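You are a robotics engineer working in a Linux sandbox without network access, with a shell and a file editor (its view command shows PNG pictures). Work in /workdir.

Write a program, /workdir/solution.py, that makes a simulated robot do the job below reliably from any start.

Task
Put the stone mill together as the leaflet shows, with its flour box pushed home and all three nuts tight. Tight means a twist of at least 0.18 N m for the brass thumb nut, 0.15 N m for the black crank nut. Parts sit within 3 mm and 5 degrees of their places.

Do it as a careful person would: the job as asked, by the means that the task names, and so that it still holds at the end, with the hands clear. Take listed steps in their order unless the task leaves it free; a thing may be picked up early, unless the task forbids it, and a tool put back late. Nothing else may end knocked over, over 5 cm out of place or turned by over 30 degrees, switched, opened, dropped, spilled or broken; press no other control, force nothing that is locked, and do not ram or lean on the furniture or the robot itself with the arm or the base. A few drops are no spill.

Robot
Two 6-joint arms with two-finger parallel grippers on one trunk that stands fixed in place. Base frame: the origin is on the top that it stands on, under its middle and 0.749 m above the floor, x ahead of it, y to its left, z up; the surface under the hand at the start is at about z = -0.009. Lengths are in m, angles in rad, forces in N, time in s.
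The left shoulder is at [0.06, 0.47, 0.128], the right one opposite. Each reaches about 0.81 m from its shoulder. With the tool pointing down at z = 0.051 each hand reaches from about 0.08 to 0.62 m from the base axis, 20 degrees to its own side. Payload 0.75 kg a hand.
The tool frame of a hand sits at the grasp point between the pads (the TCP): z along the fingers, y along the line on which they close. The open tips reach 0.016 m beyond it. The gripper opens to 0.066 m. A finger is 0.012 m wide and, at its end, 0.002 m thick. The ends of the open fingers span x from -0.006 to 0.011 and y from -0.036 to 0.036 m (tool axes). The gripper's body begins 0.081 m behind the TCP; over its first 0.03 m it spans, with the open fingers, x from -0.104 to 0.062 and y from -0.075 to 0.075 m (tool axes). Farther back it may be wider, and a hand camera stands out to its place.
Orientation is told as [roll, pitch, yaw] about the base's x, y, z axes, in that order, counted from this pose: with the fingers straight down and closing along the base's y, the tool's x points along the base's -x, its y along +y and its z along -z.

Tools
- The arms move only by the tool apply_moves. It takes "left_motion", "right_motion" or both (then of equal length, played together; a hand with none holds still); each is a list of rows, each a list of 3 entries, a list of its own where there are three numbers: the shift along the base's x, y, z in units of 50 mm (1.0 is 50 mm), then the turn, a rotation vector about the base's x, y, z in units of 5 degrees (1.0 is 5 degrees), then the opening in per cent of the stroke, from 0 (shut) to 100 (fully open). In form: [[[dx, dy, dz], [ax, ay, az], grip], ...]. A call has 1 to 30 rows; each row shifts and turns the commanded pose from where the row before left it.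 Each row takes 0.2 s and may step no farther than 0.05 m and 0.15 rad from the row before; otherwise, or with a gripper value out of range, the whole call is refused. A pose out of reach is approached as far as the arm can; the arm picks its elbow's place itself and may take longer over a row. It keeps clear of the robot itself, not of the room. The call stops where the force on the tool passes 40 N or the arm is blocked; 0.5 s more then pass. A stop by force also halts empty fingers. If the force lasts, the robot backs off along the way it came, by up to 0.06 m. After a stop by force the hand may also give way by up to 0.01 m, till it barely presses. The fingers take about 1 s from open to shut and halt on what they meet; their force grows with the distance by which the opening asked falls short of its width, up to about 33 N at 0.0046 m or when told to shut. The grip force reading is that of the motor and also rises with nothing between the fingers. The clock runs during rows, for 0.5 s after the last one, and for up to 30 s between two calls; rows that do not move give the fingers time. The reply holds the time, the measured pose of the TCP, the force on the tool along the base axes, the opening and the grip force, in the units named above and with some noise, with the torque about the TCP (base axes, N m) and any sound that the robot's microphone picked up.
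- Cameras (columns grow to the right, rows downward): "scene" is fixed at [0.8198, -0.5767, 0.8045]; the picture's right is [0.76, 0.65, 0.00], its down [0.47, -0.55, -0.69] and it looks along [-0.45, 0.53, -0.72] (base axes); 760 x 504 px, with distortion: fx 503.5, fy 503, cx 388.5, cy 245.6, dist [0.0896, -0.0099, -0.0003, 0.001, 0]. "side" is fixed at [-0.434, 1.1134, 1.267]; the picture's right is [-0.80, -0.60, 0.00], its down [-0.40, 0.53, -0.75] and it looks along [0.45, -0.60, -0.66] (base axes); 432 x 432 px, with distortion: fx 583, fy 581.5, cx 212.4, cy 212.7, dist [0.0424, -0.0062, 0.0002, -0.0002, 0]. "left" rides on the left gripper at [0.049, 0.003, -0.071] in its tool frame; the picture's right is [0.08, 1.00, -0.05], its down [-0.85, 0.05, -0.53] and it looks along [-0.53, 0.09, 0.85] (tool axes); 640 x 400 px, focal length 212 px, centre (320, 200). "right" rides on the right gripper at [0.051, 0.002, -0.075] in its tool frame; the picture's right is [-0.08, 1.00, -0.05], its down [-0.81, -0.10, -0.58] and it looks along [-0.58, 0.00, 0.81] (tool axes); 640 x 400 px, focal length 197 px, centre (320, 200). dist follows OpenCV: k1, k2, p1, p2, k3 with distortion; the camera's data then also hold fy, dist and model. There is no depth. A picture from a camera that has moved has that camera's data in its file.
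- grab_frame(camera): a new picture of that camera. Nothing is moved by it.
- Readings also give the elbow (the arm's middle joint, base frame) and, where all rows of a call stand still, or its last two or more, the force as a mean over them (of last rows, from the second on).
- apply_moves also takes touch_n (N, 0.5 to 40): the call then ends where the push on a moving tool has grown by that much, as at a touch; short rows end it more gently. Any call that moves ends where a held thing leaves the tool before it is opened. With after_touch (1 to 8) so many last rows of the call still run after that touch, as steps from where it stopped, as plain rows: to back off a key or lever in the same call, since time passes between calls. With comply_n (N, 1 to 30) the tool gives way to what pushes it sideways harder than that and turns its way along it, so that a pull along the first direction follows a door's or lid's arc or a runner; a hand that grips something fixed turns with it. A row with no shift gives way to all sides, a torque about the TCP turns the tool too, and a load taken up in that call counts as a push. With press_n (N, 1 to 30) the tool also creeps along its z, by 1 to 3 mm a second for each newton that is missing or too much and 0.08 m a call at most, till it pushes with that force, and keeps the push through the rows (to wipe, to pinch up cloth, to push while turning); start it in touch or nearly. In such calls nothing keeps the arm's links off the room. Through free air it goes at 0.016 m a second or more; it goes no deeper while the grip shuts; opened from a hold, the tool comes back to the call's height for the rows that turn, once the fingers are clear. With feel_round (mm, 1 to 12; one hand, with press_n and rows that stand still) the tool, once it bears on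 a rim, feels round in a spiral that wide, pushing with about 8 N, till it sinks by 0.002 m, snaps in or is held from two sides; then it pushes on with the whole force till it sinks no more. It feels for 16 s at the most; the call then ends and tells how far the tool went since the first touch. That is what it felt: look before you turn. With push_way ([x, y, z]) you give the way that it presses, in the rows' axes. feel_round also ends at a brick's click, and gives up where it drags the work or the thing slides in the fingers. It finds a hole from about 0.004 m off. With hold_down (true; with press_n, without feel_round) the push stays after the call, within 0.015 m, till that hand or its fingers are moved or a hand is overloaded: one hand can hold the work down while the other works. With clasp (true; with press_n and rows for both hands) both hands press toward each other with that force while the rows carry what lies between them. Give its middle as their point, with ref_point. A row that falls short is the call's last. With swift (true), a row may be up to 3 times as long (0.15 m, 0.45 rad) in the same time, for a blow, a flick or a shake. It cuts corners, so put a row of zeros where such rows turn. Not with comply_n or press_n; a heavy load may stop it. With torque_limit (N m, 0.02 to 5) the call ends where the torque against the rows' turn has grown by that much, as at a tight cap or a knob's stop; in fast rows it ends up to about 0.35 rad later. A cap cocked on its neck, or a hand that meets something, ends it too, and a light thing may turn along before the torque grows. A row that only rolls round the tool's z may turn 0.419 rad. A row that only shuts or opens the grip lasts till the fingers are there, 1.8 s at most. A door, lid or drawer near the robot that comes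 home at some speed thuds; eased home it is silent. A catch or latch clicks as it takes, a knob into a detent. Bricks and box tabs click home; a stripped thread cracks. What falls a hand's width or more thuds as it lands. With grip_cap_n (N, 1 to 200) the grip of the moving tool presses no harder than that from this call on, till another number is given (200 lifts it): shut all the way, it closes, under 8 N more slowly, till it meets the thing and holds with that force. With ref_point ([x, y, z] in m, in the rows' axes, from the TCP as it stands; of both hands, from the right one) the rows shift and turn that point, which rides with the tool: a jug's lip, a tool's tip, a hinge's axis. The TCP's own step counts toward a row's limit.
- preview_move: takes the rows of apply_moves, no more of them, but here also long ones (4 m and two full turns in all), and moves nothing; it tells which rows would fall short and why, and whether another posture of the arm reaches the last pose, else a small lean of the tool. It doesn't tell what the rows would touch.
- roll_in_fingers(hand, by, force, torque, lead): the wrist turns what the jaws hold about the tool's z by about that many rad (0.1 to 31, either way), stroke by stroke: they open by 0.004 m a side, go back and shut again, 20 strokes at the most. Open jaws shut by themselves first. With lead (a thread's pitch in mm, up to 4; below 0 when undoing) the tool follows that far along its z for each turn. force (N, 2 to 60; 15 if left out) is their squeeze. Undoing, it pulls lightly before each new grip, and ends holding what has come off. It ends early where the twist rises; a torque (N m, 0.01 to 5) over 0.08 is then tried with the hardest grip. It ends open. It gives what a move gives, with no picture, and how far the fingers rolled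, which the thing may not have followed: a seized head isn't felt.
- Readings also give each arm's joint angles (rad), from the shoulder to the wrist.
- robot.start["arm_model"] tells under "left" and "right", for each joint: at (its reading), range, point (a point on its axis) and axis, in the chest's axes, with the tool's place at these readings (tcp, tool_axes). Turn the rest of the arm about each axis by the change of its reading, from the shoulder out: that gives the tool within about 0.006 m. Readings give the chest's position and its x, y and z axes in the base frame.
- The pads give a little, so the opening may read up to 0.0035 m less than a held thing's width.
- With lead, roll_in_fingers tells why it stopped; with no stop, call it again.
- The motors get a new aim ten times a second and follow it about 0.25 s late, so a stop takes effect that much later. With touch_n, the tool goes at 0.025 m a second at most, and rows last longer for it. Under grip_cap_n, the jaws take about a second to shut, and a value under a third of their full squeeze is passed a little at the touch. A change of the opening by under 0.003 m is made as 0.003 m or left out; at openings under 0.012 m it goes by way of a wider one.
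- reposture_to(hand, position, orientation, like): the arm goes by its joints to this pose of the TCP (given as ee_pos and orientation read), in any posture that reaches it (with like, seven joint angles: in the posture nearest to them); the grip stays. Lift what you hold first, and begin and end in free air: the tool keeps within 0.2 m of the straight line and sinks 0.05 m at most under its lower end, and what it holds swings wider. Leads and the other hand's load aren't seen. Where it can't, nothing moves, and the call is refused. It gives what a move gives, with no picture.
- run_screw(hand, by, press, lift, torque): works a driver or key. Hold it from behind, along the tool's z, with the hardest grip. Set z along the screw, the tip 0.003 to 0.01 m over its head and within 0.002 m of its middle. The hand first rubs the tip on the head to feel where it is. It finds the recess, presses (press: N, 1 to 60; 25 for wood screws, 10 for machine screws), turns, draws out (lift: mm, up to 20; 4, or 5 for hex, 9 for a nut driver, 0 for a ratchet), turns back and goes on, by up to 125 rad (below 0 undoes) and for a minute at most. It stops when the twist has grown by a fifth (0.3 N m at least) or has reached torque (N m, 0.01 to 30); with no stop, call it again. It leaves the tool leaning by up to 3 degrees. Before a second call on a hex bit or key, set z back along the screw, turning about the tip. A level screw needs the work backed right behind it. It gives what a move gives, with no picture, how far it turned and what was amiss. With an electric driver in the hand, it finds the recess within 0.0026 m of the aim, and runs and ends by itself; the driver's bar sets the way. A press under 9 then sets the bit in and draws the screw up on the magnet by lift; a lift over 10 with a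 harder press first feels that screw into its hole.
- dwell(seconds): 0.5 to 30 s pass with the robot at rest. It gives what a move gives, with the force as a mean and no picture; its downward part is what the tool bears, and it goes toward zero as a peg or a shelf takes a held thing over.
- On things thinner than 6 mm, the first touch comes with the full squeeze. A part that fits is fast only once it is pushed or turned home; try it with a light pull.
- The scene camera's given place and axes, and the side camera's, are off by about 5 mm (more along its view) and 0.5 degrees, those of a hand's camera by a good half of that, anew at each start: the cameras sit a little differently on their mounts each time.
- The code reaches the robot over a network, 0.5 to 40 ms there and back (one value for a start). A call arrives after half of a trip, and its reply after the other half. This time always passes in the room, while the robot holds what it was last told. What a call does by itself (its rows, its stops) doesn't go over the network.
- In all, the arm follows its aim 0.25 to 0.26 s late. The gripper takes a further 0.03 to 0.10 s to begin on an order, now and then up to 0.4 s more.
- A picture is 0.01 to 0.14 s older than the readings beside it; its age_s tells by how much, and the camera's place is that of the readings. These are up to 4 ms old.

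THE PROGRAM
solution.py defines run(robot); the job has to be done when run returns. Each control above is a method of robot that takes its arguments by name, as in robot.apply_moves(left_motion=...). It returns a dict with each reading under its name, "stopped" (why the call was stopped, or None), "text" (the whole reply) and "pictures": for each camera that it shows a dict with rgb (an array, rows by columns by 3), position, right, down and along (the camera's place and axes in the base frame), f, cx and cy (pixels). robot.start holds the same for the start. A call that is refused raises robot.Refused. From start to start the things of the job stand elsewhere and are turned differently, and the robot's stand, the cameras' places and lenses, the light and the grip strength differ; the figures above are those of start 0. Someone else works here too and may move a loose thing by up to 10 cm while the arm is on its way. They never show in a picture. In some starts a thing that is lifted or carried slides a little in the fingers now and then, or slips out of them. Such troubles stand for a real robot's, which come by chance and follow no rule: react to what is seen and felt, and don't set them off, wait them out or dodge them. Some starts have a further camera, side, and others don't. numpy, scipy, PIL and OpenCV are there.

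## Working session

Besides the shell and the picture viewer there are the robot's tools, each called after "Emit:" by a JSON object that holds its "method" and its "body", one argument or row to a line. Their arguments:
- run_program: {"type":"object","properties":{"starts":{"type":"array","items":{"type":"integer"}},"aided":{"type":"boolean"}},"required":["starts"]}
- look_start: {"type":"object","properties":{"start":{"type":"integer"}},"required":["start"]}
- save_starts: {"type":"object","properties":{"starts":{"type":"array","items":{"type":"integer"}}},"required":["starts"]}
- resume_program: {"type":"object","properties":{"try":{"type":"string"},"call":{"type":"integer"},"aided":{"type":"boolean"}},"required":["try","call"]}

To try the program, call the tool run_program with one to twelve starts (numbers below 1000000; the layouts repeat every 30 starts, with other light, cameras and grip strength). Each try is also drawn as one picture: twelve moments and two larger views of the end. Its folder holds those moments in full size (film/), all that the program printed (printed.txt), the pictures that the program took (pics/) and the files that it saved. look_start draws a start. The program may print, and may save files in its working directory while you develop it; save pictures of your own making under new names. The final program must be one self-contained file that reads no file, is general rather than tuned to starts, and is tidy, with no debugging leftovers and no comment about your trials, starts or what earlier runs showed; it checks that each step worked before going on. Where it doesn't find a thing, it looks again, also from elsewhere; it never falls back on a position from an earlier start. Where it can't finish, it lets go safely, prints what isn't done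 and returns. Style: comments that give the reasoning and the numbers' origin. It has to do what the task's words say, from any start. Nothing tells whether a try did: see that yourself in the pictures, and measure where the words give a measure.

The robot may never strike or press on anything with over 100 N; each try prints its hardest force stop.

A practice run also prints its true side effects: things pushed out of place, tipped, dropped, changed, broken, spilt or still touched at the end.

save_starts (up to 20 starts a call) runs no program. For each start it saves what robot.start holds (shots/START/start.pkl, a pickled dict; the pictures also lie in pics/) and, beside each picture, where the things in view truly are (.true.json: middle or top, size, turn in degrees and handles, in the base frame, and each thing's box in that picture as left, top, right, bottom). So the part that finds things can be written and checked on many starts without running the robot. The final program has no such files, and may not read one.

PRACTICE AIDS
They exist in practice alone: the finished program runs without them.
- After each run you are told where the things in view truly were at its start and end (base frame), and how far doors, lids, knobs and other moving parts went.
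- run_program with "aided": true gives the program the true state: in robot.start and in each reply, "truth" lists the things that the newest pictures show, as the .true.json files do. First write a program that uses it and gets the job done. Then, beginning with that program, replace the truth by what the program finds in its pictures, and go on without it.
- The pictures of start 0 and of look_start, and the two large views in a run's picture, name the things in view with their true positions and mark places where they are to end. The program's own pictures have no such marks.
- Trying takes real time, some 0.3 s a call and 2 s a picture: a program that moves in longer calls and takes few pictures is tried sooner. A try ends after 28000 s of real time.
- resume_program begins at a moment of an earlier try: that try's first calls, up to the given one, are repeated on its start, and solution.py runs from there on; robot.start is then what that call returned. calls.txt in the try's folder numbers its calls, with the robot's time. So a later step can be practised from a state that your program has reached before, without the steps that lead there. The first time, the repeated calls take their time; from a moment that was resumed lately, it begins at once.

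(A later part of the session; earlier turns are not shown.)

```bash
cd /workdir && cat src/i_hands.py src/j_fit.py src/k_box.py
```

```text
# ======================================================================================
# Taking, carrying and setting down
# ======================================================================================

class Hands(Planner):
    def turned_to_holes(self, stone, views, others):
        """A stone is speckled all over, but its two small holes are evenly dark."""
        angles = np.arange(0, 360, 3) * DEG
        radius = abs(stone.shape.holes[1].middle[1])
        spots = np.c_[outline(disc(1.8, 0, radius), 8), np.full(8, stone.shape.high[2] - 0.5)]
        points = stone.to_world(apply(turn(2, angles), spots)).reshape(-1, 3)
        darkness = 0
        for view in views:
            bright = view.sample(view.project(points)).mean(1).reshape(-1, 8)
            bright = bright.mean(1) + bright.std(1)
            shown = view.shows(points, others).reshape(-1, 8).all(1)
            darkness += (shown * (1 - bright / np.median(bright))).reshape(2, -1).sum(0)
        return stone.at(stone.pose @ turn(2, angles[np.argmax(darkness)]))

    def spot(self, part, views, reach):
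        """Measure the pose of a part from close by; None if it isn't there."""
        others, guesses = self.others(part), [part.pose]
        yaws = (np.arange(0, 90, 15) * DEG if part.name == "spindle" and lean(part.pose) < 0.5
                else np.linspace(-8, 8, 5) * reach)
        guesses += [pose for _, pose in search(views, part, spun(part, yaws), reach, others=others)[:4]]
        if part.name in STONES:  # their speckles mislead that search
            guesses += [*shift(*combinations(*[np.linspace(-0.5, 0.5, 5) * reach] * 2)) @ part.pose]
        tilt = 0.03 if part.name == "spindle" or part.pose[2, 3] > self.table + 0.03 else 0.003
        leeway = [0.005, 0.005, 0.002, tilt, tilt, 0.1]
        fits = [fit_pose(views, [part.at(guess)], leeway, others) for guess in guesses]
        fit = max(fits, key=lambda fit: fit.support + 0.02 * (fit is fits[0]))
        if part.name in STONES and reach > 0.005:
            fit = fit_pose(views, [self.turned_to_holes(part.at(fit.pose), views, others)], leeway,
                           others, (2, 1.3, 0.8))
        if fit.support > (0.4 if reach > 0.005 else 0.25):
            part.pose = fit.pose
            return fit

    def look_at(self, arm, point, count=2):
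        """Close pictures of a point, from well apart."""
        joints, distance, dip, bearing, _ = self.lookouts(arm, point, (0.13, 0.15, 0.18, 0.23),
                                                          (20, 35, 50, 70), range(-90, 91, 30), 10)
        views, costs = [], 15 * distance + np.abs(dip - 35 * DEG)
        for _ in range(count):
            chosen = self.go_to_best(arm, joints, costs + 0.3 * norm(joints - arm.joints))
            costs = costs + 2 * np.cos(bearing - bearing[chosen]) ** 2
            views.append(self.look(arm))
        return views

    def tell_way_up(self, part):
        """Look closely at a part that may have toppled. Each edge that a guess foretells speaks
        for it if it is seen, and against it if not."""
        def evidence(pose):
            fits = []
            for view in views:
                part.pose = pose
                fits.append(self.spot(part, [view], 0.004) or Fit(pose))
            return sum(fit.count * (fit.support - 0.33) for fit in fits)

        arm, guesses = self.nearest(part.middle), []
        self.park(self.other(arm))
        views = self.look_at(arm, part.middle, 3)
        for model in ways_to_lie(part.name, part.scale):
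            yaws = np.radians(range(0, 360, 10) if abs(model.pose[2, 2]) < 0.5 or LOOKS[part.name] == 1 else [0])
            poses = shift(*part.middle[:2], self.table) @ turn(2, yaws) @ model.pose
            guesses += [pose for _, pose in search(views, part, poses, 0.015, 0.002, self.others(part))[:6]]
        part.pose = max(guesses, key=evidence)

    def reach_for(self, part, plan, opening):
        """Come down on a part, looking twice on the way."""
        arm, expected = plan.arm, part.pose
        self.park(self.other(arm))
        arm.local = np.eye(4)
        self.travel(arm, arm.solve(shift(*self.lift_way(part)) @ part.pose @ plan.grasp), opening)
        for reach, height in ((0.015, 0.022), (0.003, 0.016)):
            if not self.spot(part, [self.look(arm)], reach):
                raise Moved(part)
            part.pose = most_like(expected, alike(part.name, part.pose))
            if norm(step_between(expected, part.pose) / ([0.015] * 3 + [0.2] * 3)) > 1:
                raise Trouble(f"the {part.name} lies otherwise than planned")
            arm.settle(shift(z=height) @ part.pose @ plan.grasp, 0.002 if reach > 0.005 else 0.0012)
        arm.settle(shift(z=0.003) @ part.pose @ plan.grasp, 0.002, 0.03)
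        arm.settle(part.pose @ plan.grasp, 0.0012, 0.02)

    def drag(self, part, plan):
        arm = plan.arm
        self.reach_for(part, plan, 0)
        way = plan.goal[:3, 3] - part.pose[:3, 3]
        arm.move(shift(*way[:2], -0.002) @ part.pose @ plan.grasp, 0.03, touching=True)
        arm.move(shift(z=0.04) @ arm.pose, 0.05)
        part.pose = plan.goal
        raise Moved(part, "had to be dragged into reach")

    def grip(self, part, plan):
        arm = plan.arm
        self.reach_for(part, plan, plan.width + TAKE_SPARE)
        arm.set_opening(0)
        if abs(arm.opening + 0.0015 - plan.width) > 0.003 + 0.03 * plan.width or arm.opening < 0.0015:
            arm.set_opening(plan.width + TAKE_SPARE)
            raise Moved(part)
        # The pads have pushed the part into their middle and square to themselves.
        slip = step_between(np.eye(4), inverse(arm.pose) @ part.pose @ plan.grasp)
        self.loose.remove(part)
        arm.held = part.at(nudged(np.eye(4), slip * [1, 0, 1, 0, 1, 0]) @ inverse(plan.grasp))

    def take(self, part, plan):
        arm = plan.arm
        self.grip(part, plan)
        arm.move(shift(*self.lift_way(part)) @ arm.pose, 0.06)
        self.check_hold(arm, self.look(arm))

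    def check_hold(self, arm, view):
        """Measure how the part lies between the pads: it can slide and turn in their plane."""
        held, to_tool = arm.held, arm.mount @ inverse(view.pose)
        own = View(view.picture, arm.mount, [view.blockers[0].at(np.eye(4))]
                   + [body.at(to_tool @ body.pose) for body in self.mill])
        x, z, tilt = combinations(np.arange(-5, 6), np.arange(-8, 9), np.arange(-12, 13, 1.5))
        slips = shift(x * MM + PAD[0], 0, z * MM + PAD[2]) @ turn(1, tilt * DEG) @ shift(*-PAD)
        scores = own.move_scores(*own.edges(held, gap=3), slips) - 0.005 * norm(np.c_[x, z, tilt])
        firm, slid = (fit_pose([own], [held.at(pose)], [0.002, 0.0005, 0.001, 0.02, 0.05, 0.02],
                               pivot=PAD) for pose in (held.pose, slips[scores.argmax()] @ held.pose))
        fit = slid if slid.support > firm.support + 0.03 else firm
        held.pose = fit.pose
        return fit

    def sight(self, arm):
        """One picture shows both the mill and the held part."""
        view = self.look(arm)
        carried = [arm.held.at(arm.pose @ arm.held.pose)] if arm.held else []
        correction = self.anchor(view, carried)
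        if correction is not None:
            arm.local = correction @ arm.local
        if arm.held:
            self.check_hold(arm, view)
        return view

    def let_go(self, arm, way=0.04 * UP):
        """Open the fingers a little and draw them up; the part counts as loose again."""
        part = arm.held.at(arm.pose @ arm.held.pose)
        arm.set_opening(arm.opening + 0.0015 + DROP_SPARE)
        arm.held = None
        self.loose.append(part)
        arm.move(shift(*way) @ arm.pose, 0.06)
        return part

    def set_down(self, arm, goal):
        self.travel(arm, arm.solve(shift(z=0.04) @ goal @ inverse(arm.held.pose)))
        self.check_hold(arm, self.look(arm))
        for height, speed in ((0.007, 0.05), (-0.002, 0.015)):
            arm.move(shift(z=height) @ goal @ inverse(arm.held.pose), speed, touching=height < 0)
        self.let_go(arm).pose = goal


# ======================================================================================
# Fitting the parts that are lowered into place
# ======================================================================================

SAG = 6 * DEG  # of the crank on the spindle's square, till its nut holds it


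class Fitter(Hands):
    def top_gate(self, seat):
        """The height of the highest thing that the part has to get over."""
        threaded = any(body.name == "spindle" for body in self.mill) and not any(seat.place[:2])
        return SPINDLE_TIP if threaded else seat.gates[0]

    def over_seat(self, seat, goal, height):
        """The part's pose with its foot at a height (mm) in the mill. Till the bridge is on the
        studs, the spindle leans in its bush, and what goes over it has to follow."""
        pose = shift(z=(height - seat.place[2]) * self.scale * MM) @ goal
        if seat.gates[0] > STUD_TIP and (seat.name != "bridge" or height > STUD_TIP + 6):
            spindle = self.named("spindle")
            pose[:2, 3] = spindle.to_world([0, 0, min(height, SPINDLE_TIP) - FOOT])[:2]
            if seat.name in ("runner", "crank"):
                pose = pose @ turn(2, wrap(heading(spindle.pose) - heading(pose), np.pi / 2))
        return pose

    def height(self, arm):
        """Of the held part's foot, in the mill's mm."""
        return self.mill[0].to_shape((arm.pose @ arm.held.pose)[:3, 3])[2]

    def ease_down(self, arm, seat, goal):
        """Lower the held part to its rest; False if it sticks for good. The fits have about
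        0.5 mm of play, the arm errs by as much and the hold gives way at about 8 N. So the part
        goes down wriggling, in steps that press with 5 N at most where it catches on a gate;
        there it is lifted clear and comes down a little aside."""
        def tool(height):
            return shift(*aside) @ self.over_seat(seat, goal, height) @ inverse(arm.held.pose)

        aside, catches, end = np.zeros(2), 0, seat.rest - 2 * seat.screwed
        twist = {"bed": 1, "runner": 2, "crank": 2, "casing": 0.4, "bridge": 0.4}.get(seat.name, 0)
        while catches < 10:
            before = self.height(arm)
            ahead = [before - gate - 3 for gate in [*seat.gates, end] if gate < before + 4]
            free = min(ahead, default=0) > 5
            step = min(*ahead, 12) if free else 4 + 0.3 * catches
            arm.wriggle(tool(max(before - step, end - 3)), arm.held.pose[:3, 3],
                        0.0006 if free else 0.001, twist * (1 + catches / 3) * DEG,
                        6 if free else 12)
            height = self.height(arm)
            if height < (seat.rest + 2.5 if before - height < 1 else end + 0.5):
                self.sight(arm)
                if self.height(arm) < seat.rest + 3:
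                    return True
            elif before - height < 1:
                if catches and height < min(seat.gates[-1] - 3, end + 10):
                    return True  # past the last gate, only the hand keeps it from sliding home
                catches += 1
                aside = 0.0004 * catches ** 0.5 * np.array([np.cos(2.4 * catches), np.sin(2.4 * catches)])
                arm.move(tool(height + 4), 0.02, touching=True)
                self.sight(arm)
            elif free:
                aside = np.zeros(2)
        return False

    def inspect(self, point, arm=None):
        """Close pictures of a point on the mill, by the hand that is there unless one is named."""
        arm = arm or min(self.arms, key=lambda arm: norm(arm.pose[:3, 3] - point))
        self.park(self.other(arm))
        views = self.look_at(arm, point)
        for view in views:
            self.anchor(view)
        return views

    def measure_spindle(self, views):
        spindle = self.named("spindle")
        others = self.others(spindle)
        fits = [fit_pose(views, [spindle.at(spindle.pose @ turn(2, yaw * DEG))],
                         [0.0002, 0.0002, 0.001, 0.03, 0.03, 0.1], others, (6, 4, 2.5, 1.5, 0.8))
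                for yaw in (0, -15, 15, -30, 30, 45)]
        best = max(fits, key=lambda fit: fit.support + 0.02 * (fit is fits[0]))
        spindle.pose = best.pose
        return fits

    def put_on(self, arm, seat, goal):
        def tool(height):
            return self.over_seat(seat, goal, height) @ inverse(arm.held.pose)

        self.travel(arm, arm.solve(shift(z=HOVER) @ tool(self.top_gate(seat))))
        self.sight(arm)
        arm.move(tool(seat.gates[0] + 12), 0.05)
        self.sight(arm)
        arm.move(tool(seat.gates[0] + 4), 0.03)
        if not self.ease_down(arm, seat, goal) and self.height(arm) > seat.gates[0] - 6:
            self.shunned.append((arm, arm.joints))
            arm.move(tool(self.top_gate(seat) + 20), 0.04)
            raise Trouble(f"the {seat.name} doesn't go on")

    def measure_among(self, part, poses, views):
        """Fit a part that lies near one of the poses, most likely the first; give the support."""
        fits = [fit_pose(views, [part.at(pose)], [0.001, 0.001, 0.003, 0.05, 0.05, 0.05],
                         self.others(part), (4, 2.5, 1.5, 0.8)) for pose in poses]
        fit = max(fits, key=lambda fit: fit.support * fit.count / (fit.count + 10) + 0.05 * (fit is fits[0]))
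        part.pose = fit.pose
        return fit.support * (fit.count > 30)

    def rests(self, part, seat):
        """Within the task's 3 mm and 5 degrees; a nut comes straight only as it is turned."""
        x, y, z = self.mill[0].to_shape(part.pose[:3, 3]) - [*seat.place[:2], seat.rest]
        return (np.hypot(x, y) < 3.5 and abs(z) < 2.5 + seat.screwed
                and lean(part.pose) < (10 if seat.name == "crank" or seat.screwed else 4) * DEG)

    def nearest_goal(self, part, seat):
        return most_like(part.pose, alike(seat.name, self.in_mill(seat.place, seat.yaw)))

    def by_seat(self, part, seat):
        """Whether a part of the seat's kind is in it or over it."""
        x, y, z = self.mill[0].to_shape(part.pose[:3, 3]) - seat.place
        return part.name == seat.name and np.hypot(x, y) < 25 and z > -10

    def seen_by_seat(self, part, seat):
        """Look closely for a part in its seat or caught above it, and measure it."""
        goal = self.nearest_goal(part, seat)
        home = self.over_seat(seat, goal, seat.rest)
        poses = [home @ turn(1, SAG * (seat.name == "crank")), part.pose]
        poses += [self.over_seat(seat, goal, z) for z in np.arange(seat.rest, seat.gates[0] + 3, 5)]
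        poses += [shift(z=0.006) @ home @ turn(0, tilt * DEG) for tilt in (-7, 7)]
        views = self.inspect(self.mill[0].to_world([*seat.place[:2], seat.rest + 20]))
        return self.measure_among(part, poses, views) > 0.33

    def check_seat(self, arm, part, seat):
        """Measure a part that has just been let go: at a glance, else from close by."""
        home = self.over_seat(seat, self.nearest_goal(part, seat), seat.rest)
        poses = [home @ turn(1, SAG * (seat.name == "crank")), part.pose]
        if not (self.rests(part, seat) and self.measure_among(part, poses, [self.sight(arm)]) > 0.5
                and self.rests(part, seat)):
            part.pose = poses[1]
            if not self.seen_by_seat(part, seat):
                raise Moved(part)

    def see_home(self, part, seat):
        """Take hold again of a part that has stayed up, till it lies in its seat."""
        for _ in range(4):
            goal = self.nearest_goal(part, seat)
            if self.rests(part, seat):
                self.loose.remove(part)
                free = seat.name in ("hopper", *TURNING) or seat.screwed
                self.mill.append(part if free else part.at(goal))
                return
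            plan = self.plan(part, goal[None], 0.01 * UP)
            if plan.arm is None:
                break
            arm = plan.arm
            self.grip(part, plan)
            self.sight(arm)
            lifted = self.over_seat(seat, goal, self.height(arm) + 4) @ inverse(arm.held.pose)
            arm.move(lifted, 0.02, touching=True)
            self.sight(arm)
            self.ease_down(arm, seat, goal)
            part = self.let_go(arm)
            self.check_seat(arm, part, seat)
        raise Trouble(f"the {seat.name} is stuck above its seat")


# ======================================================================================
# The flour box
# ======================================================================================

BOX_LENGTH = 92  # mm, behind its front; it has about 2 mm of play sideways and in height
BOX_OUT = 38     # mm; this far out, the finger behind its front is still clear of the base
BOX_FORCE = 30   # N; a drawer is said to take up to 25


class Drawer(Fitter):
    def box_pose(self, out, lift=0.0, aside=0.0):
        return self.in_mill((FRONT - out, aside, SEATS[0].rest + lift))

    def box_out(self, pose):
        return FRONT - self.mill[0].to_shape(apply(pose, 0.02 * UP))[0]

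    def entered(self, box):
        """Whether the box's far end is in the base's opening."""
        x, y, z = self.mill[0].to_shape(box.to_world([BOX_LENGTH, 0, 0]))
        return FRONT - 2 < x < FRONT + BOX_LENGTH + 9 and abs(y) < 9 and z < 20

    def slide(self, arm, end, most, aside=0.0):
        """Push the held box in till it stands out by so much; False if it won't go. The force
        grows till the box gives, and is taken off again: the arm would spring 2 mm a newton."""
        def tool(out):
            return self.box_pose(out, 0.8, aside) @ inverse(arm.held.pose)

        out, force, gone = self.box_out(arm.pose @ arm.held.pose), 0.0, 0.0
        while out > end and force <= most:
            arm.push(tool(max(out - 3 - np.clip(gone, 0, 7), end - 2)),
                     arm.held.to_world([BOX_LENGTH, 0, 19]), force * self.mill[0].pose[:3, 0])
            gone = out - (out := self.box_out(arm.pose @ arm.held.pose))
            if gone > 2 and out < 4:  # as good as home; a last firm push will do
                most = min(most, force + 6)
            force = max(force + (3 if gone < 1.5 else -2 if gone > 9 else 0), 0)
        arm.move(tool(out), touching=True)
        return out <= end

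    def slide_in(self, arm):
        """Bring the held box to the opening and slide it in as far as this hold allows. Where it
        catches on the opening's edge, it backs off and comes again a little aside."""
        def tool(out, lift, aside=0.0):
            return self.box_pose(BOX_LENGTH + out, lift, aside) @ inverse(arm.held.pose)

        self.travel(arm, arm.solve(tool(18, 30)))
        self.sight(arm)
        arm.move(tool(14, 6), 0.04)
        for count, aside in enumerate((0, 1.2, -1.2, 0, 2.4, -2.4, 0)):
            self.sight(arm)
            arm.settle(tool(5, 1.5, aside), 0.001, 0.02)
            if self.slide(arm, BOX_LENGTH - 5, min(6 + 6 * count, BOX_FORCE), aside):
                self.slide(arm, BOX_OUT + 8, BOX_FORCE, aside / 2)
                return self.let_go(arm)
            arm.move(tool(8, 1.5), 0.02, touching=True)
        arm.move(tool(18, 6), 0.02, touching=True)
        raise Trouble("the box doesn't go in")

    def seen_in_base(self, box):
        """Look closely for the box anywhere along its way, and measure it. Far out, its front
        sinks to the table."""
        outs = np.arange(0, BOX_LENGTH + 6, 3)
        sunk = np.clip((outs - 30) / 4, 0, SEATS[0].rest)
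        poses = [self.box_pose(out, -low) @ turn(1, -low / max(out, 1))
                 for out, low in zip(outs, sunk) if abs(out - self.box_out(box.pose)) < 20]
        return self.measure_among(box, poses, self.inspect(box.to_world([-10, 0, 25]))) > 0.3

    def push_home(self, box):
        """Push it in by its knob till it is seen to be home."""
        for _ in range(4):
            plan = self.plan(box, self.box_pose(0)[None], 0.02 * UP, holds=BY_KNOB)
            if plan.arm is None:
                break
            arm = plan.arm
            self.grip(box, plan)
            self.sight(arm)
            self.slide(arm, -15, BOX_FORCE)  # wrist and pads give by up to 10 mm unnoticed
            self.shunned.append((arm, arm.joints))
            box = self.let_go(arm, 0.04 * UP - 0.02 * self.mill[0].pose[:3, 0])
            box.pose = self.box_pose(max(self.box_out(box.pose), 0))
            if not self.seen_in_base(box):
                raise Moved(box)
            if self.box_out(box.pose) < 1.5:
                self.loose.remove(box)
                self.mill.append(box)
                return
        raise Stuck("the box doesn't go home")
```

```bash
cd /workdir && cat src/l_nuts.py src/m_job.py; cat dev/x_job.py dev/refit.py
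```

```text
# ======================================================================================
# Running the nuts down and tightening them
# ======================================================================================

NUT_TURNS = 6.0    # from a thread's tip to the seat: 7.5 mm of M8, or 5 mm of M5
LIGHT_GRIP = 12    # N; the pads then slip on a seated nut at about 0.2 N m
TIGHT = 0.3        # N m; the task's 0.18 and 0.15, and room for the reading's error
ENOUGH = 0.22      # N m; will do where the pads keep slipping even in the hardest grip
NUT_SPARE = 0.012  # the opening beyond a nut's width, on the way back
CAGE_SPARE = 0.005


class Screwer(Drawer):
    def arc(self, arm, nut, hold, opening, other):
        """The cost and the tool poses of the best stroke that turns a nut clockwise."""
        tools = nut.pose @ turn(2, np.arange(0, -720, -7.5) * DEG) @ hold
        under = self.named("bridge")
        costs = self.effort(arm, shift(z=-0.007) @ tools, opening + 0.008, 0.01 * UP, [nut, under], other)
        jerks = np.abs(np.diff(arm.solve(tools), axis=0)).max(1) > 0.4
        best = np.inf, tools[:0]
        for first, count in itertools.product(range(48), range(6, 42)):
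            run = slice(first, first + count)
            cost = costs[run].max() + 40 / count
            if cost < best[0] and not jerks[run][:-1].any():
                best = cost, tools[run]
        return best

    def best_stroke(self, nut, arms, other=()):
        hold, = HOLDS[nut.name]
        poses = (shift(*np.multiply(hold.point, self.scale * MM))
                 @ turn(1, np.pi + np.radians(range(-60, 61, 10))) @ shift(*-PAD))
        opening = hold.width * self.scale * MM + NUT_SPARE
        return min(((*self.arc(arm, nut, pose, opening, other), arm) for arm in arms for pose in poses),
                   key=lambda stroke: stroke[0])

    def plan_cage(self, nut):
        """A hold round the crank's handle for one hand, and a stroke for the other one."""
        crank, level = self.named("crank"), self.in_mill(SEATS[-2].place, SEATS[-2].yaw)
        holds, (width, *_), _ = grasps(crank, BY_HANDLE)
        tools, options = shift(z=-0.003) @ level @ holds, []
        for helper in self.arms:
            costs = self.effort(helper, tools, width + TAKE_SPARE, 0.03 * UP, [crank])
            outward = np.round(np.degrees(np.arcsin(-holds[:, 0, 2])), -1)
            for tilt, flip in itertools.product(range(30, 71, 10), (-1, 1)):
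                k = np.argmin(np.where((outward == tilt) & (flip * holds[:, 2, 0] > 0), costs, np.inf))
                if np.isfinite(costs[k]):
                    # The helper counts as 12 mm nearer: the robot keeps its two hands apart.
                    near = helper.bodies(shift(*-0.012 * level[:3, 0]) @ tools[k], width + CAGE_SPARE)
                    cost, *stroke = self.best_stroke(nut, [self.other(helper)], near)
                    options.append((cost + costs[k] / 3, Plan(0, helper, holds[k], width), stroke))
        return min(options, key=lambda option: option[0], default=(np.inf, None, (None, None)))

    def cage(self, plan):
        """Put the fingers loosely round the handle: it can't go round, but it can come level.
        Then lead it to where the leaflet shows it."""
        arm, crank = plan.arm, self.named("crank")
        self.park(self.other(arm))
        self.travel(arm, arm.solve(crank.pose @ plan.grasp @ shift(z=-0.035)), plan.width + 0.03)
        self.spot(crank, [self.sight(arm)], 0.01)
        goal = self.in_mill(SEATS[-2].place, SEATS[-2].yaw)
        yaws = np.linspace(heading(inverse(goal) @ crank.pose), 2 * DEG, 6)  # 2 degrees of play
        tools = shift(z=-0.003) @ goal @ turn(2, yaws) @ plan.grasp @ shift(z=0.003)
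        arm.settle(tools[0], 0.0015, 0.03)
        arm.set_opening(plan.width + CAGE_SPARE)
        arm.trace(tools, touching=True)
        crank.pose = goal

    def twist(self, arm):
        """The torque on a nut. Of all joints the wrist's roll has the least friction (0.04 N m),
        and it feels the share that lies along the tool."""
        along = arm.told_pose[:3, 2]
        return np.dot(arm.reply[arm.side + "_ft_torque"], along) / along[2] - 0.04

    def pull_tight(self, arm, tools):
        """Turn on in steps of 4 degrees till the twist is TIGHT; give the highest one felt."""
        tools, peak = [tool for a, b in zip(tools[:12], tools[1:])
                       for tool in (nudged(a, step_between(a, b) / 2), b)], 0.0
        for count, tool in enumerate(tools):
            arm.trace([tool], touching=True)
            peak = max(peak, self.twist(arm))
            if peak > TIGHT or count >= 6 and peak < 0.1:
                break
        return peak

    def screw(self, arm, tools, nut, seat):
        """Run a nut down with a light grip, stroke by stroke, and pull it tight with a hard one."""
        opening = HOLDS[nut.name][0].width * self.scale * MM + NUT_SPARE
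        way = (nut.pose - self.in_mill(seat.place))[2, 3]
        needed = NUT_TURNS if way > 0.002 else 1.0
        self.travel(arm, arm.solve(shift(z=0.025) @ tools[0]), opening)
        self.sight(arm)
        turns, next_try, peaks, tight = 0.0, needed + 0.2, [], False
        while not tight and turns < needed + 4 and np.sum(np.greater(peaks, 0.1)) < 4:
            stroke = shift(z=-way * min(turns / needed, 1)) @ tools
            arm.settle(stroke[0], 0.0012)
            if turns < next_try:
                arm.set_opening(0, grip_cap_n=LIGHT_GRIP)
                if not arm.trace(stroke[1:], touching=True, torque_limit=0.1 if turns > needed - 2 else 0.5):
                    next_try = turns
            else:
                arm.set_opening(0, grip_cap_n=200)
                peaks.append(self.pull_tight(arm, stroke))
                tight = peaks[-1] > TIGHT or np.sum(np.greater(peaks, ENOUGH)) > 1
                next_try = turns + 0.5 * (peaks[-1] < 0.1)
            arm.set_opening(opening, grip_cap_n=200)
            reached = np.argmin(norm(arm.solve(stroke) - arm.joints))
            turns += max(reached, 1) / 48
            if not tight:
                arm.trace(stroke[reached::-1])
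                arm.restate_aim()
        arm.move(shift(z=0.03) @ arm.pose, 0.05)
        nut.pose = shift(z=-way) @ nut.pose
        return tight

    def tighten(self, seat):
        nut = self.mill[-1]
        nut.pose = self.over_seat(seat, self.in_mill(seat.place), self.mill[0].to_shape(nut.pose[:3, 3])[2])
        if seat.name == "crank nut":  # the spindle turns freely, so the crank has to be held
            cost, cage, (tools, arm) = self.plan_cage(nut)
        else:
            (cost, tools, arm), cage = self.best_stroke(nut, self.arms), None
        if not np.isfinite(cost):
            raise Stuck(f"the {seat.name} can't be reached for turning")
        self.cage(cage) if cage else self.park(self.other(arm))
        try:
            tight = self.screw(arm, tools, nut, seat)
        finally:
            if cage:
                cage.arm.set_opening(cage.width + 0.025)
                cage.arm.move(cage.arm.pose @ shift(z=-0.035), 0.04)
        views = self.inspect(nut.middle, arm)
        if self.measure_among(nut, shift(z=np.array([0, 0.003, 0.006])) @ nut.pose, views) < 0.3 and not tight:
            raise Moved(self.mill.pop(), "has come off")
        if not tight or self.mill[0].to_shape(nut.pose[:3, 3])[2] > seat.place[2] + 2.5:
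            raise Trouble(f"the {seat.name} isn't tight")


# ======================================================================================
# The job
# ======================================================================================

class Job(Screwer):
    def __init__(self, robot):
        super().__init__(robot)
        self.todo = list(SEATS)
        self.lost = []      # parts that have to be looked for
        self.carried = None  # the plan by which the latest part was taken

    def get_bearings(self):
        """Find the leaflet's stand and the base, calibrate, then find the loose parts."""
        views, self.unseen = [], TALLEST
        for arm in self.arms:
            for swing in (1.0, 1.8, 0.2):  # folded up like this, the arms pass over everything
                self.travel(arm, PARKED + np.eye(6)[0] * swing * arm.mirror)
                views.append(self.look(arm))
            self.park(arm)
        fixed = self.fixed_views()
        self.loose = self.fit_leaflet(views + fixed, self.leaflet_places(views + fixed), (12, 8, 6))
        for base in self.find_base(fixed)[:2] or self.find_base(views)[:2]:
            if views := self.calibrate(base):
                break
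        else:
            raise Stuck("the mill's base is nowhere to be seen")
        rough = [leaflet.pose for leaflet in self.loose] or self.leaflet_places(views)
        self.loose = self.fit_leaflet(views, rough, (10, 6, 4, 2)) or self.loose
        self.find(["block"] + [seat.name for seat in SEATS if seat.name != "spindle"], views)
        self.loose.append(self.spindle_in_block())

    def spindle_in_block(self):
        pose = self.named("block").pose @ shift(z=4 * self.scale * MM)
        return Body("spindle", SHAPES["spindle"], pose, self.scale)

    def goals(self, name):
        """The poses to which the next part of that name is carried, and the way it comes by."""
        seat = next(seat for seat in self.todo if seat.name == name)
        if name == "box":
            return self.box_pose(BOX_OUT)[None], -0.075 * self.mill[0].pose[:3, 0]
        rise = (self.top_gate(seat) - seat.place[2]) * self.scale * MM + HOVER
        return alike(name, self.in_mill(seat.place, seat.yaw)), rise * UP

    def movable(self):
        """The loose parts that can be set down elsewhere; the spindle doesn't stand by itself."""
        return [part for part in self.loose if part.name in HOLDS and part.name != "spindle"]

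    def shift_aside(self, part, dearest=np.inf):
        """Move a part to a free and handy place, if there is a plan that costs less than that."""
        plan = self.plan_by_table(part, *self.goals(part.name))
        if plan.cost < dearest:
            self.take(part, plan)
            self.set_down(plan.arm, plan.goal)
        return plan.cost < dearest

    def make_room(self, part):
        """No hand gets at the part: shift a close neighbour, or else drag the part itself."""
        for other in sorted(self.movable(), key=lambda other: gap_to([other], part)):
            if other is not part and gap_to([other], part) < 0.06 and self.shift_aside(other):
                return
        plan = self.plan_drag(part)
        if plan.arm is None:
            raise Stuck(f"no hand can get at the {part.name}")
        self.drag(part, plan)

    def in_the_way(self, part):
        """Whether a part lies in the box's lane, or where the growing mill would shut it in."""
        if gap_to([self.lane()], part) < 0 or gap_to(self.mill, part) > 0.08:
            return gap_to([self.lane()], part) < 0
        earlier = itertools.takewhile(lambda seat: seat.name != part.name, SEATS)
        built = [Body(seat.name, SHAPES[seat.name], self.in_mill(seat.place, seat.yaw), self.scale)
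                 for seat in earlier]
        holds, widths, extra = grasps(part)
        now, later = (min(np.min(extra + self.effort(arm, part.pose @ holds, widths + TAKE_SPARE,
                                                     self.lift_way(part), [part], others))
                          for arm in self.arms) for others in ([], built))
        return later > now + 2

    def fetch(self, name):
        """Take up a part in a hold that suits its seat, by way of the table if need be."""
        for _ in range(6):
            plan, part = min(((self.plan(part, *self.goals(name)), part) for part in self.loose
                              if part.name == name), key=lambda found: found[0].cost)
            if plan.cost > 5 and part in self.movable() and self.shift_aside(part, plan.cost - 0.5):
                continue
            if plan.arm is None:
                self.make_room(part)
                continue
            if name in ("runner", "bridge", "crank"):
                self.measure_spindle(self.inspect(self.named("spindle").to_world([0, 0, 110]), plan.arm))
            self.carried = plan
            return self.take(part, plan)
        raise Stuck(f"no hand can bring the {name} to its seat")

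    def put_box_in(self):
        if not self.entered(self.named("box")):
            for part in self.movable():
                if part.name != "box" and self.in_the_way(part):
                    self.shift_aside(part)
            self.fetch("box")
            self.slide_in(self.carried.arm)
        self.push_home(self.named("box"))

    def put_in(self, seat):
        part = next((part for part in self.loose if self.by_seat(part, seat)), None)
        if part is None:
            if not any(arm.held for arm in self.arms):
                self.fetch(seat.name)
            arm = self.carried.arm
            self.put_on(arm, seat, self.carried.goal)
            part = self.let_go(arm)
            self.check_seat(arm, part, seat)
        self.see_home(part, seat)

    def look_for(self, part, seat):
        """Find a lost part: by its seat if it was over that, the spindle in its block, else
        on the table."""
        last = part.middle * [1, 1, 0]
        if (self.entered(part) and self.seen_in_base(part) if part.name == "box"
                else self.by_seat(part, seat) and self.seen_by_seat(part, seat)):
            return self.loose.append(part)
        if part.name == "spindle":
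            part, arm = self.spindle_in_block(), self.nearest(self.named("block").middle)
            self.loose.append(part)  # for the arm to keep clear of
            try:
                views = self.look_at(arm, part.middle, 1)
            finally:
                self.loose.remove(part)
            if self.spot(part, views, 0.015):
                return self.loose.append(part)
        self.find([part.name], near=last)

    def miss(self, part):
        """Note that a part isn't where it was; the spindle may have gone with its block."""
        for body in [self.named("block")] * (part.name == "spindle" and part in self.loose) + [part]:
            self.lost.append(body)
            if body in self.loose:
                self.loose.remove(body)

    def recover(self, seat):
        """Get back to knowing where everything is, and to empty hands but for the spindle."""
        for arm in self.arms:
            if arm.held and arm.held.name != "spindle":
                self.put_away(arm)
        while self.lost:
            self.look_for(self.lost[0], seat)
            self.lost.pop(0)
        while self.doubtful:
            self.tell_way_up(self.doubtful.pop())

    def put_away(self, arm):
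        """Set a held part down at the handiest free place."""
        places = self.free_places(arm.held)
        places = np.array([alike(arm.held.name, place) for place in places]).reshape(-1, 4, 4)
        tools = places @ inverse(arm.held.pose)
        few = np.argsort(self.strain(arm, tools, 0.05 * UP) + 5 * norm(tools[:, :3, 3] - arm.pose[:3, 3]))[:300]
        costs = self.effort(arm, tools[few], arm.opening + DROP_SPARE, 0.05 * UP, [])
        self.set_down(arm, places[few[costs.argmin()]])

    def do_step(self, seat):
        self.shunned = []
        for _ in range(12):
            try:
                if not self.loose or self.unseen and not self.lost:
                    self.get_bearings()
                self.recover(seat)
                if seat.name == "box":
                    return self.put_box_in()
                if len(self.mill) + len(self.todo) == len(SEATS) + 1:
                    self.put_in(seat)
                return self.tighten(seat) if seat.screwed else None
            except Trouble as trouble:
                print(f"At the {seat.name}: {trouble}.")
                if isinstance(trouble, Moved):
                    self.miss(trouble.part)
        raise Stuck(f"the {seat.name} has failed twelve times")

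    def withdraw(self):
        for arm in sorted(self.arms, key=lambda arm: -arm.pose[2, 3]):
            with contextlib.suppress(Trouble):
                if arm.held:
                    self.put_away(arm)
                self.park(arm)

    def work(self):
        try:
            while self.todo:
                self.do_step(self.todo[0])
                self.todo.pop(0)
            print("The mill is put together.")
        except (Stuck, Trouble, self.robot.Refused) as reason:
            print(f"Stopped, since {reason}. Not done: {', '.join(seat.name for seat in self.todo)}.")
        self.withdraw()


def run(robot):
    Job(robot).work()
LIMIT = 4800
def lay(J, name, axes, drop=0):
    """dev test of the recovery: put a part down on another face, then lose it"""
    part = J.named(name); F = J.free_places(part, True); F = F[::18]; F = F[np.argsort(norm(np.abs(F[:, :2, 3]) - [.3, .2]) + .3 * norm(F[:, :3, 3] - part.middle))[:1]]
    c = part.at(F[0]).middle
    G = shift(*c[:2], J.table + drop) @ turn(2, np.arange(0, 360, 30) * DEG) @ laid_down(name, J.scale, axes).pose
    G = np.concatenate([alike(name, g)[::2] for g in G])
    global upside_down
    old, upside_down = upside_down, lambda p: lean(axes) > 2.5
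    plan = J.plan(part, G, .045 * UP); upside_down = old
    log('LAY', name, plan.cost)
    if plan.arm: J.take(part, plan); J.set_down(plan.arm, plan.goal)
def topple(J, todo):
    for name, steps, drop, fix in todo:
        try:
            for axes in steps: lay(J, name, axes, drop)
            part = J.loose.pop(); J.lost.append(part)
            for _ in range(5):
                try:
                    J.recover(SEATS[0]); part = J.loose[-1]
                    if not fix or lean(part.pose) < .3 or not J.shift_aside(part): break
                except Trouble as t:
                    log('TOPPLE trouble', t); isinstance(t, Moved) and J.miss(t.part)
            J.look(J.nearest(part.middle)); log('TOPPLED', name, true_now(name))
        except Exception: log('TOPPLE crash', traceback.format_exc())
TEST = {'124': [('bush', [SIDE], .01, 0), ('pillar', [SIDE], .01, 0), ('crank', [TOPPLED['crank'][0]], 0, 1), ('spindle', [SIDE], .005, 0)],
        '129': [('thumb nut', [SIDE, HEAD], 0, 1), ('crank nut', [SIDE], 0, 1), ('hopper', [TOPPLED['hopper'][0]], 0, 1), ('bush', [SIDE, HEAD], 0, 0)]}
@wrap_method(Job, 'do_step')
def _(old, s, seat):
    try: old(s, seat)
    except Exception:
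        if not s.loose or s.unseen or s.lost or seat.name != 'box' and not (seat.name == 'thumb nut' and len(s.mill) + len(s.todo) > 15): raise
        log('SKIP', traceback.format_exc()); s.withdraw()
        if seat.name == 'box': s.mill.append(Body('x', SHAPES['bush'], shift(5, 5, 0)))
    if seat.name == 'box': topple(s, TEST.get(os.getcwd()[-3:], []))
def run(robot): dev_run(robot, lambda tap: (log(os.getcwd(), {k: v for k, v in os.environ.items() if "THREAD" in k}, cv2.getNumThreads()), Job(tap).work()))
exec(open('/workdir/dev/lib.py').read())
import glob,re
from mont import mont
FN=dict(bush=(lambda D:Shape([rod(D['r'],D['b'],D['c']),rod(D['r'],D['c'],D['h'],top=D['t']),rod(D['f'],0,D['b'],top=D['r'],sides=24)],[bore(D['i'],3,D['d']),bore(D['i'],D['d'],D['h'],top=D['o'])]),dict(r=10,c=22.1,h=24,t=9.2,i=5.2,d=22.4,o=6.8,f=9.3,b=1.),'c t i d o f b'),
 pillar=(lambda D:Shape([rod(D['r'],D['b'],D['c']),rod(D['r'],D['c'],D['h'],top=D['t']),rod(D['f'],0,D['b'],top=D['r'],sides=24)],[bore(D['i'],0,D['h'])]),dict(r=10,c=43,h=44,t=9.3,i=5.1,f=9.3,b=1.),'r c t i f b'),
 bridge=(lambda D:Shape([Prism([(0,-STUD,D['e']),(0,0,D['m']),(0,STUD,D['e']),(0,0,D['m'])],D['b'],D['h'])],[bore(D['i'],0,D['h']),*pair(bore,D['j'],0,D['h'],STUD)]),dict(e=11.8,m=14,h=10,i=5.75,j=4.85,b=0),'e m i j b h'))
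ims=[]
for name in sys.argv[1:]:
    fn,D,free=FN[name];obs=[]
    for r in sorted(glob.glob('runs/023_*')+glob.glob('runs/027_*')):
        V,M=pickle.load(open(f'{r}/log.pkl','rb')); V={v['n']:v for v in V}; k=0
        for l in open(f'{r}/out.log'):
            if f' spot {name} sup' in l and float(l.split('sup')[1].split()[0])>.55 and k<4:
                v=V[int(l[1:].split()[0])]; w=logged_view(r[5:],v); b=min((body(b) for b in v['loose'] if b[0]==name),key=lambda b:norm(b.middle-v['tool'][:3,3])); k+=1
                P=nudged(b.pose,np.array(l.split('[')[2].split(']')[0].split(),float)*np.repeat([MM,DEG],3)); Q=P.copy(); Q[2,3]=v['mill'][0][1][2,3]
                if abs(P[2,3]-Q[2,3])<.008: obs.append(dict(views=[w],pose=P,prior=Q,leeway=[.005,.005,.0004,.003,.003,.1],scale=b.scale))
    print(name,len(obs)); D=fitdims(fn,D,free.split(),obs,spreads=(3,2,2,1.5,1,1,.8),sig=1.)
    z=[(fit_pose(o['views'],[Body('x',fn(D),o['pose'],o['scale'])],[.005,.005,.002,.003,.003,.1],prior=o['prior']).pose-o['prior'])[2,3]*1000 for o in obs]; print('  z',np.median(z),np.std(z))
    for o in obs[1::len(obs)//4][:4]: ims.append(overlay(o['views'][0],[Body('f',fn(D),o['pose'],o['scale'])],crop='auto',size=300,pad=5))
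mont(ims,'view/a.png',4)
```

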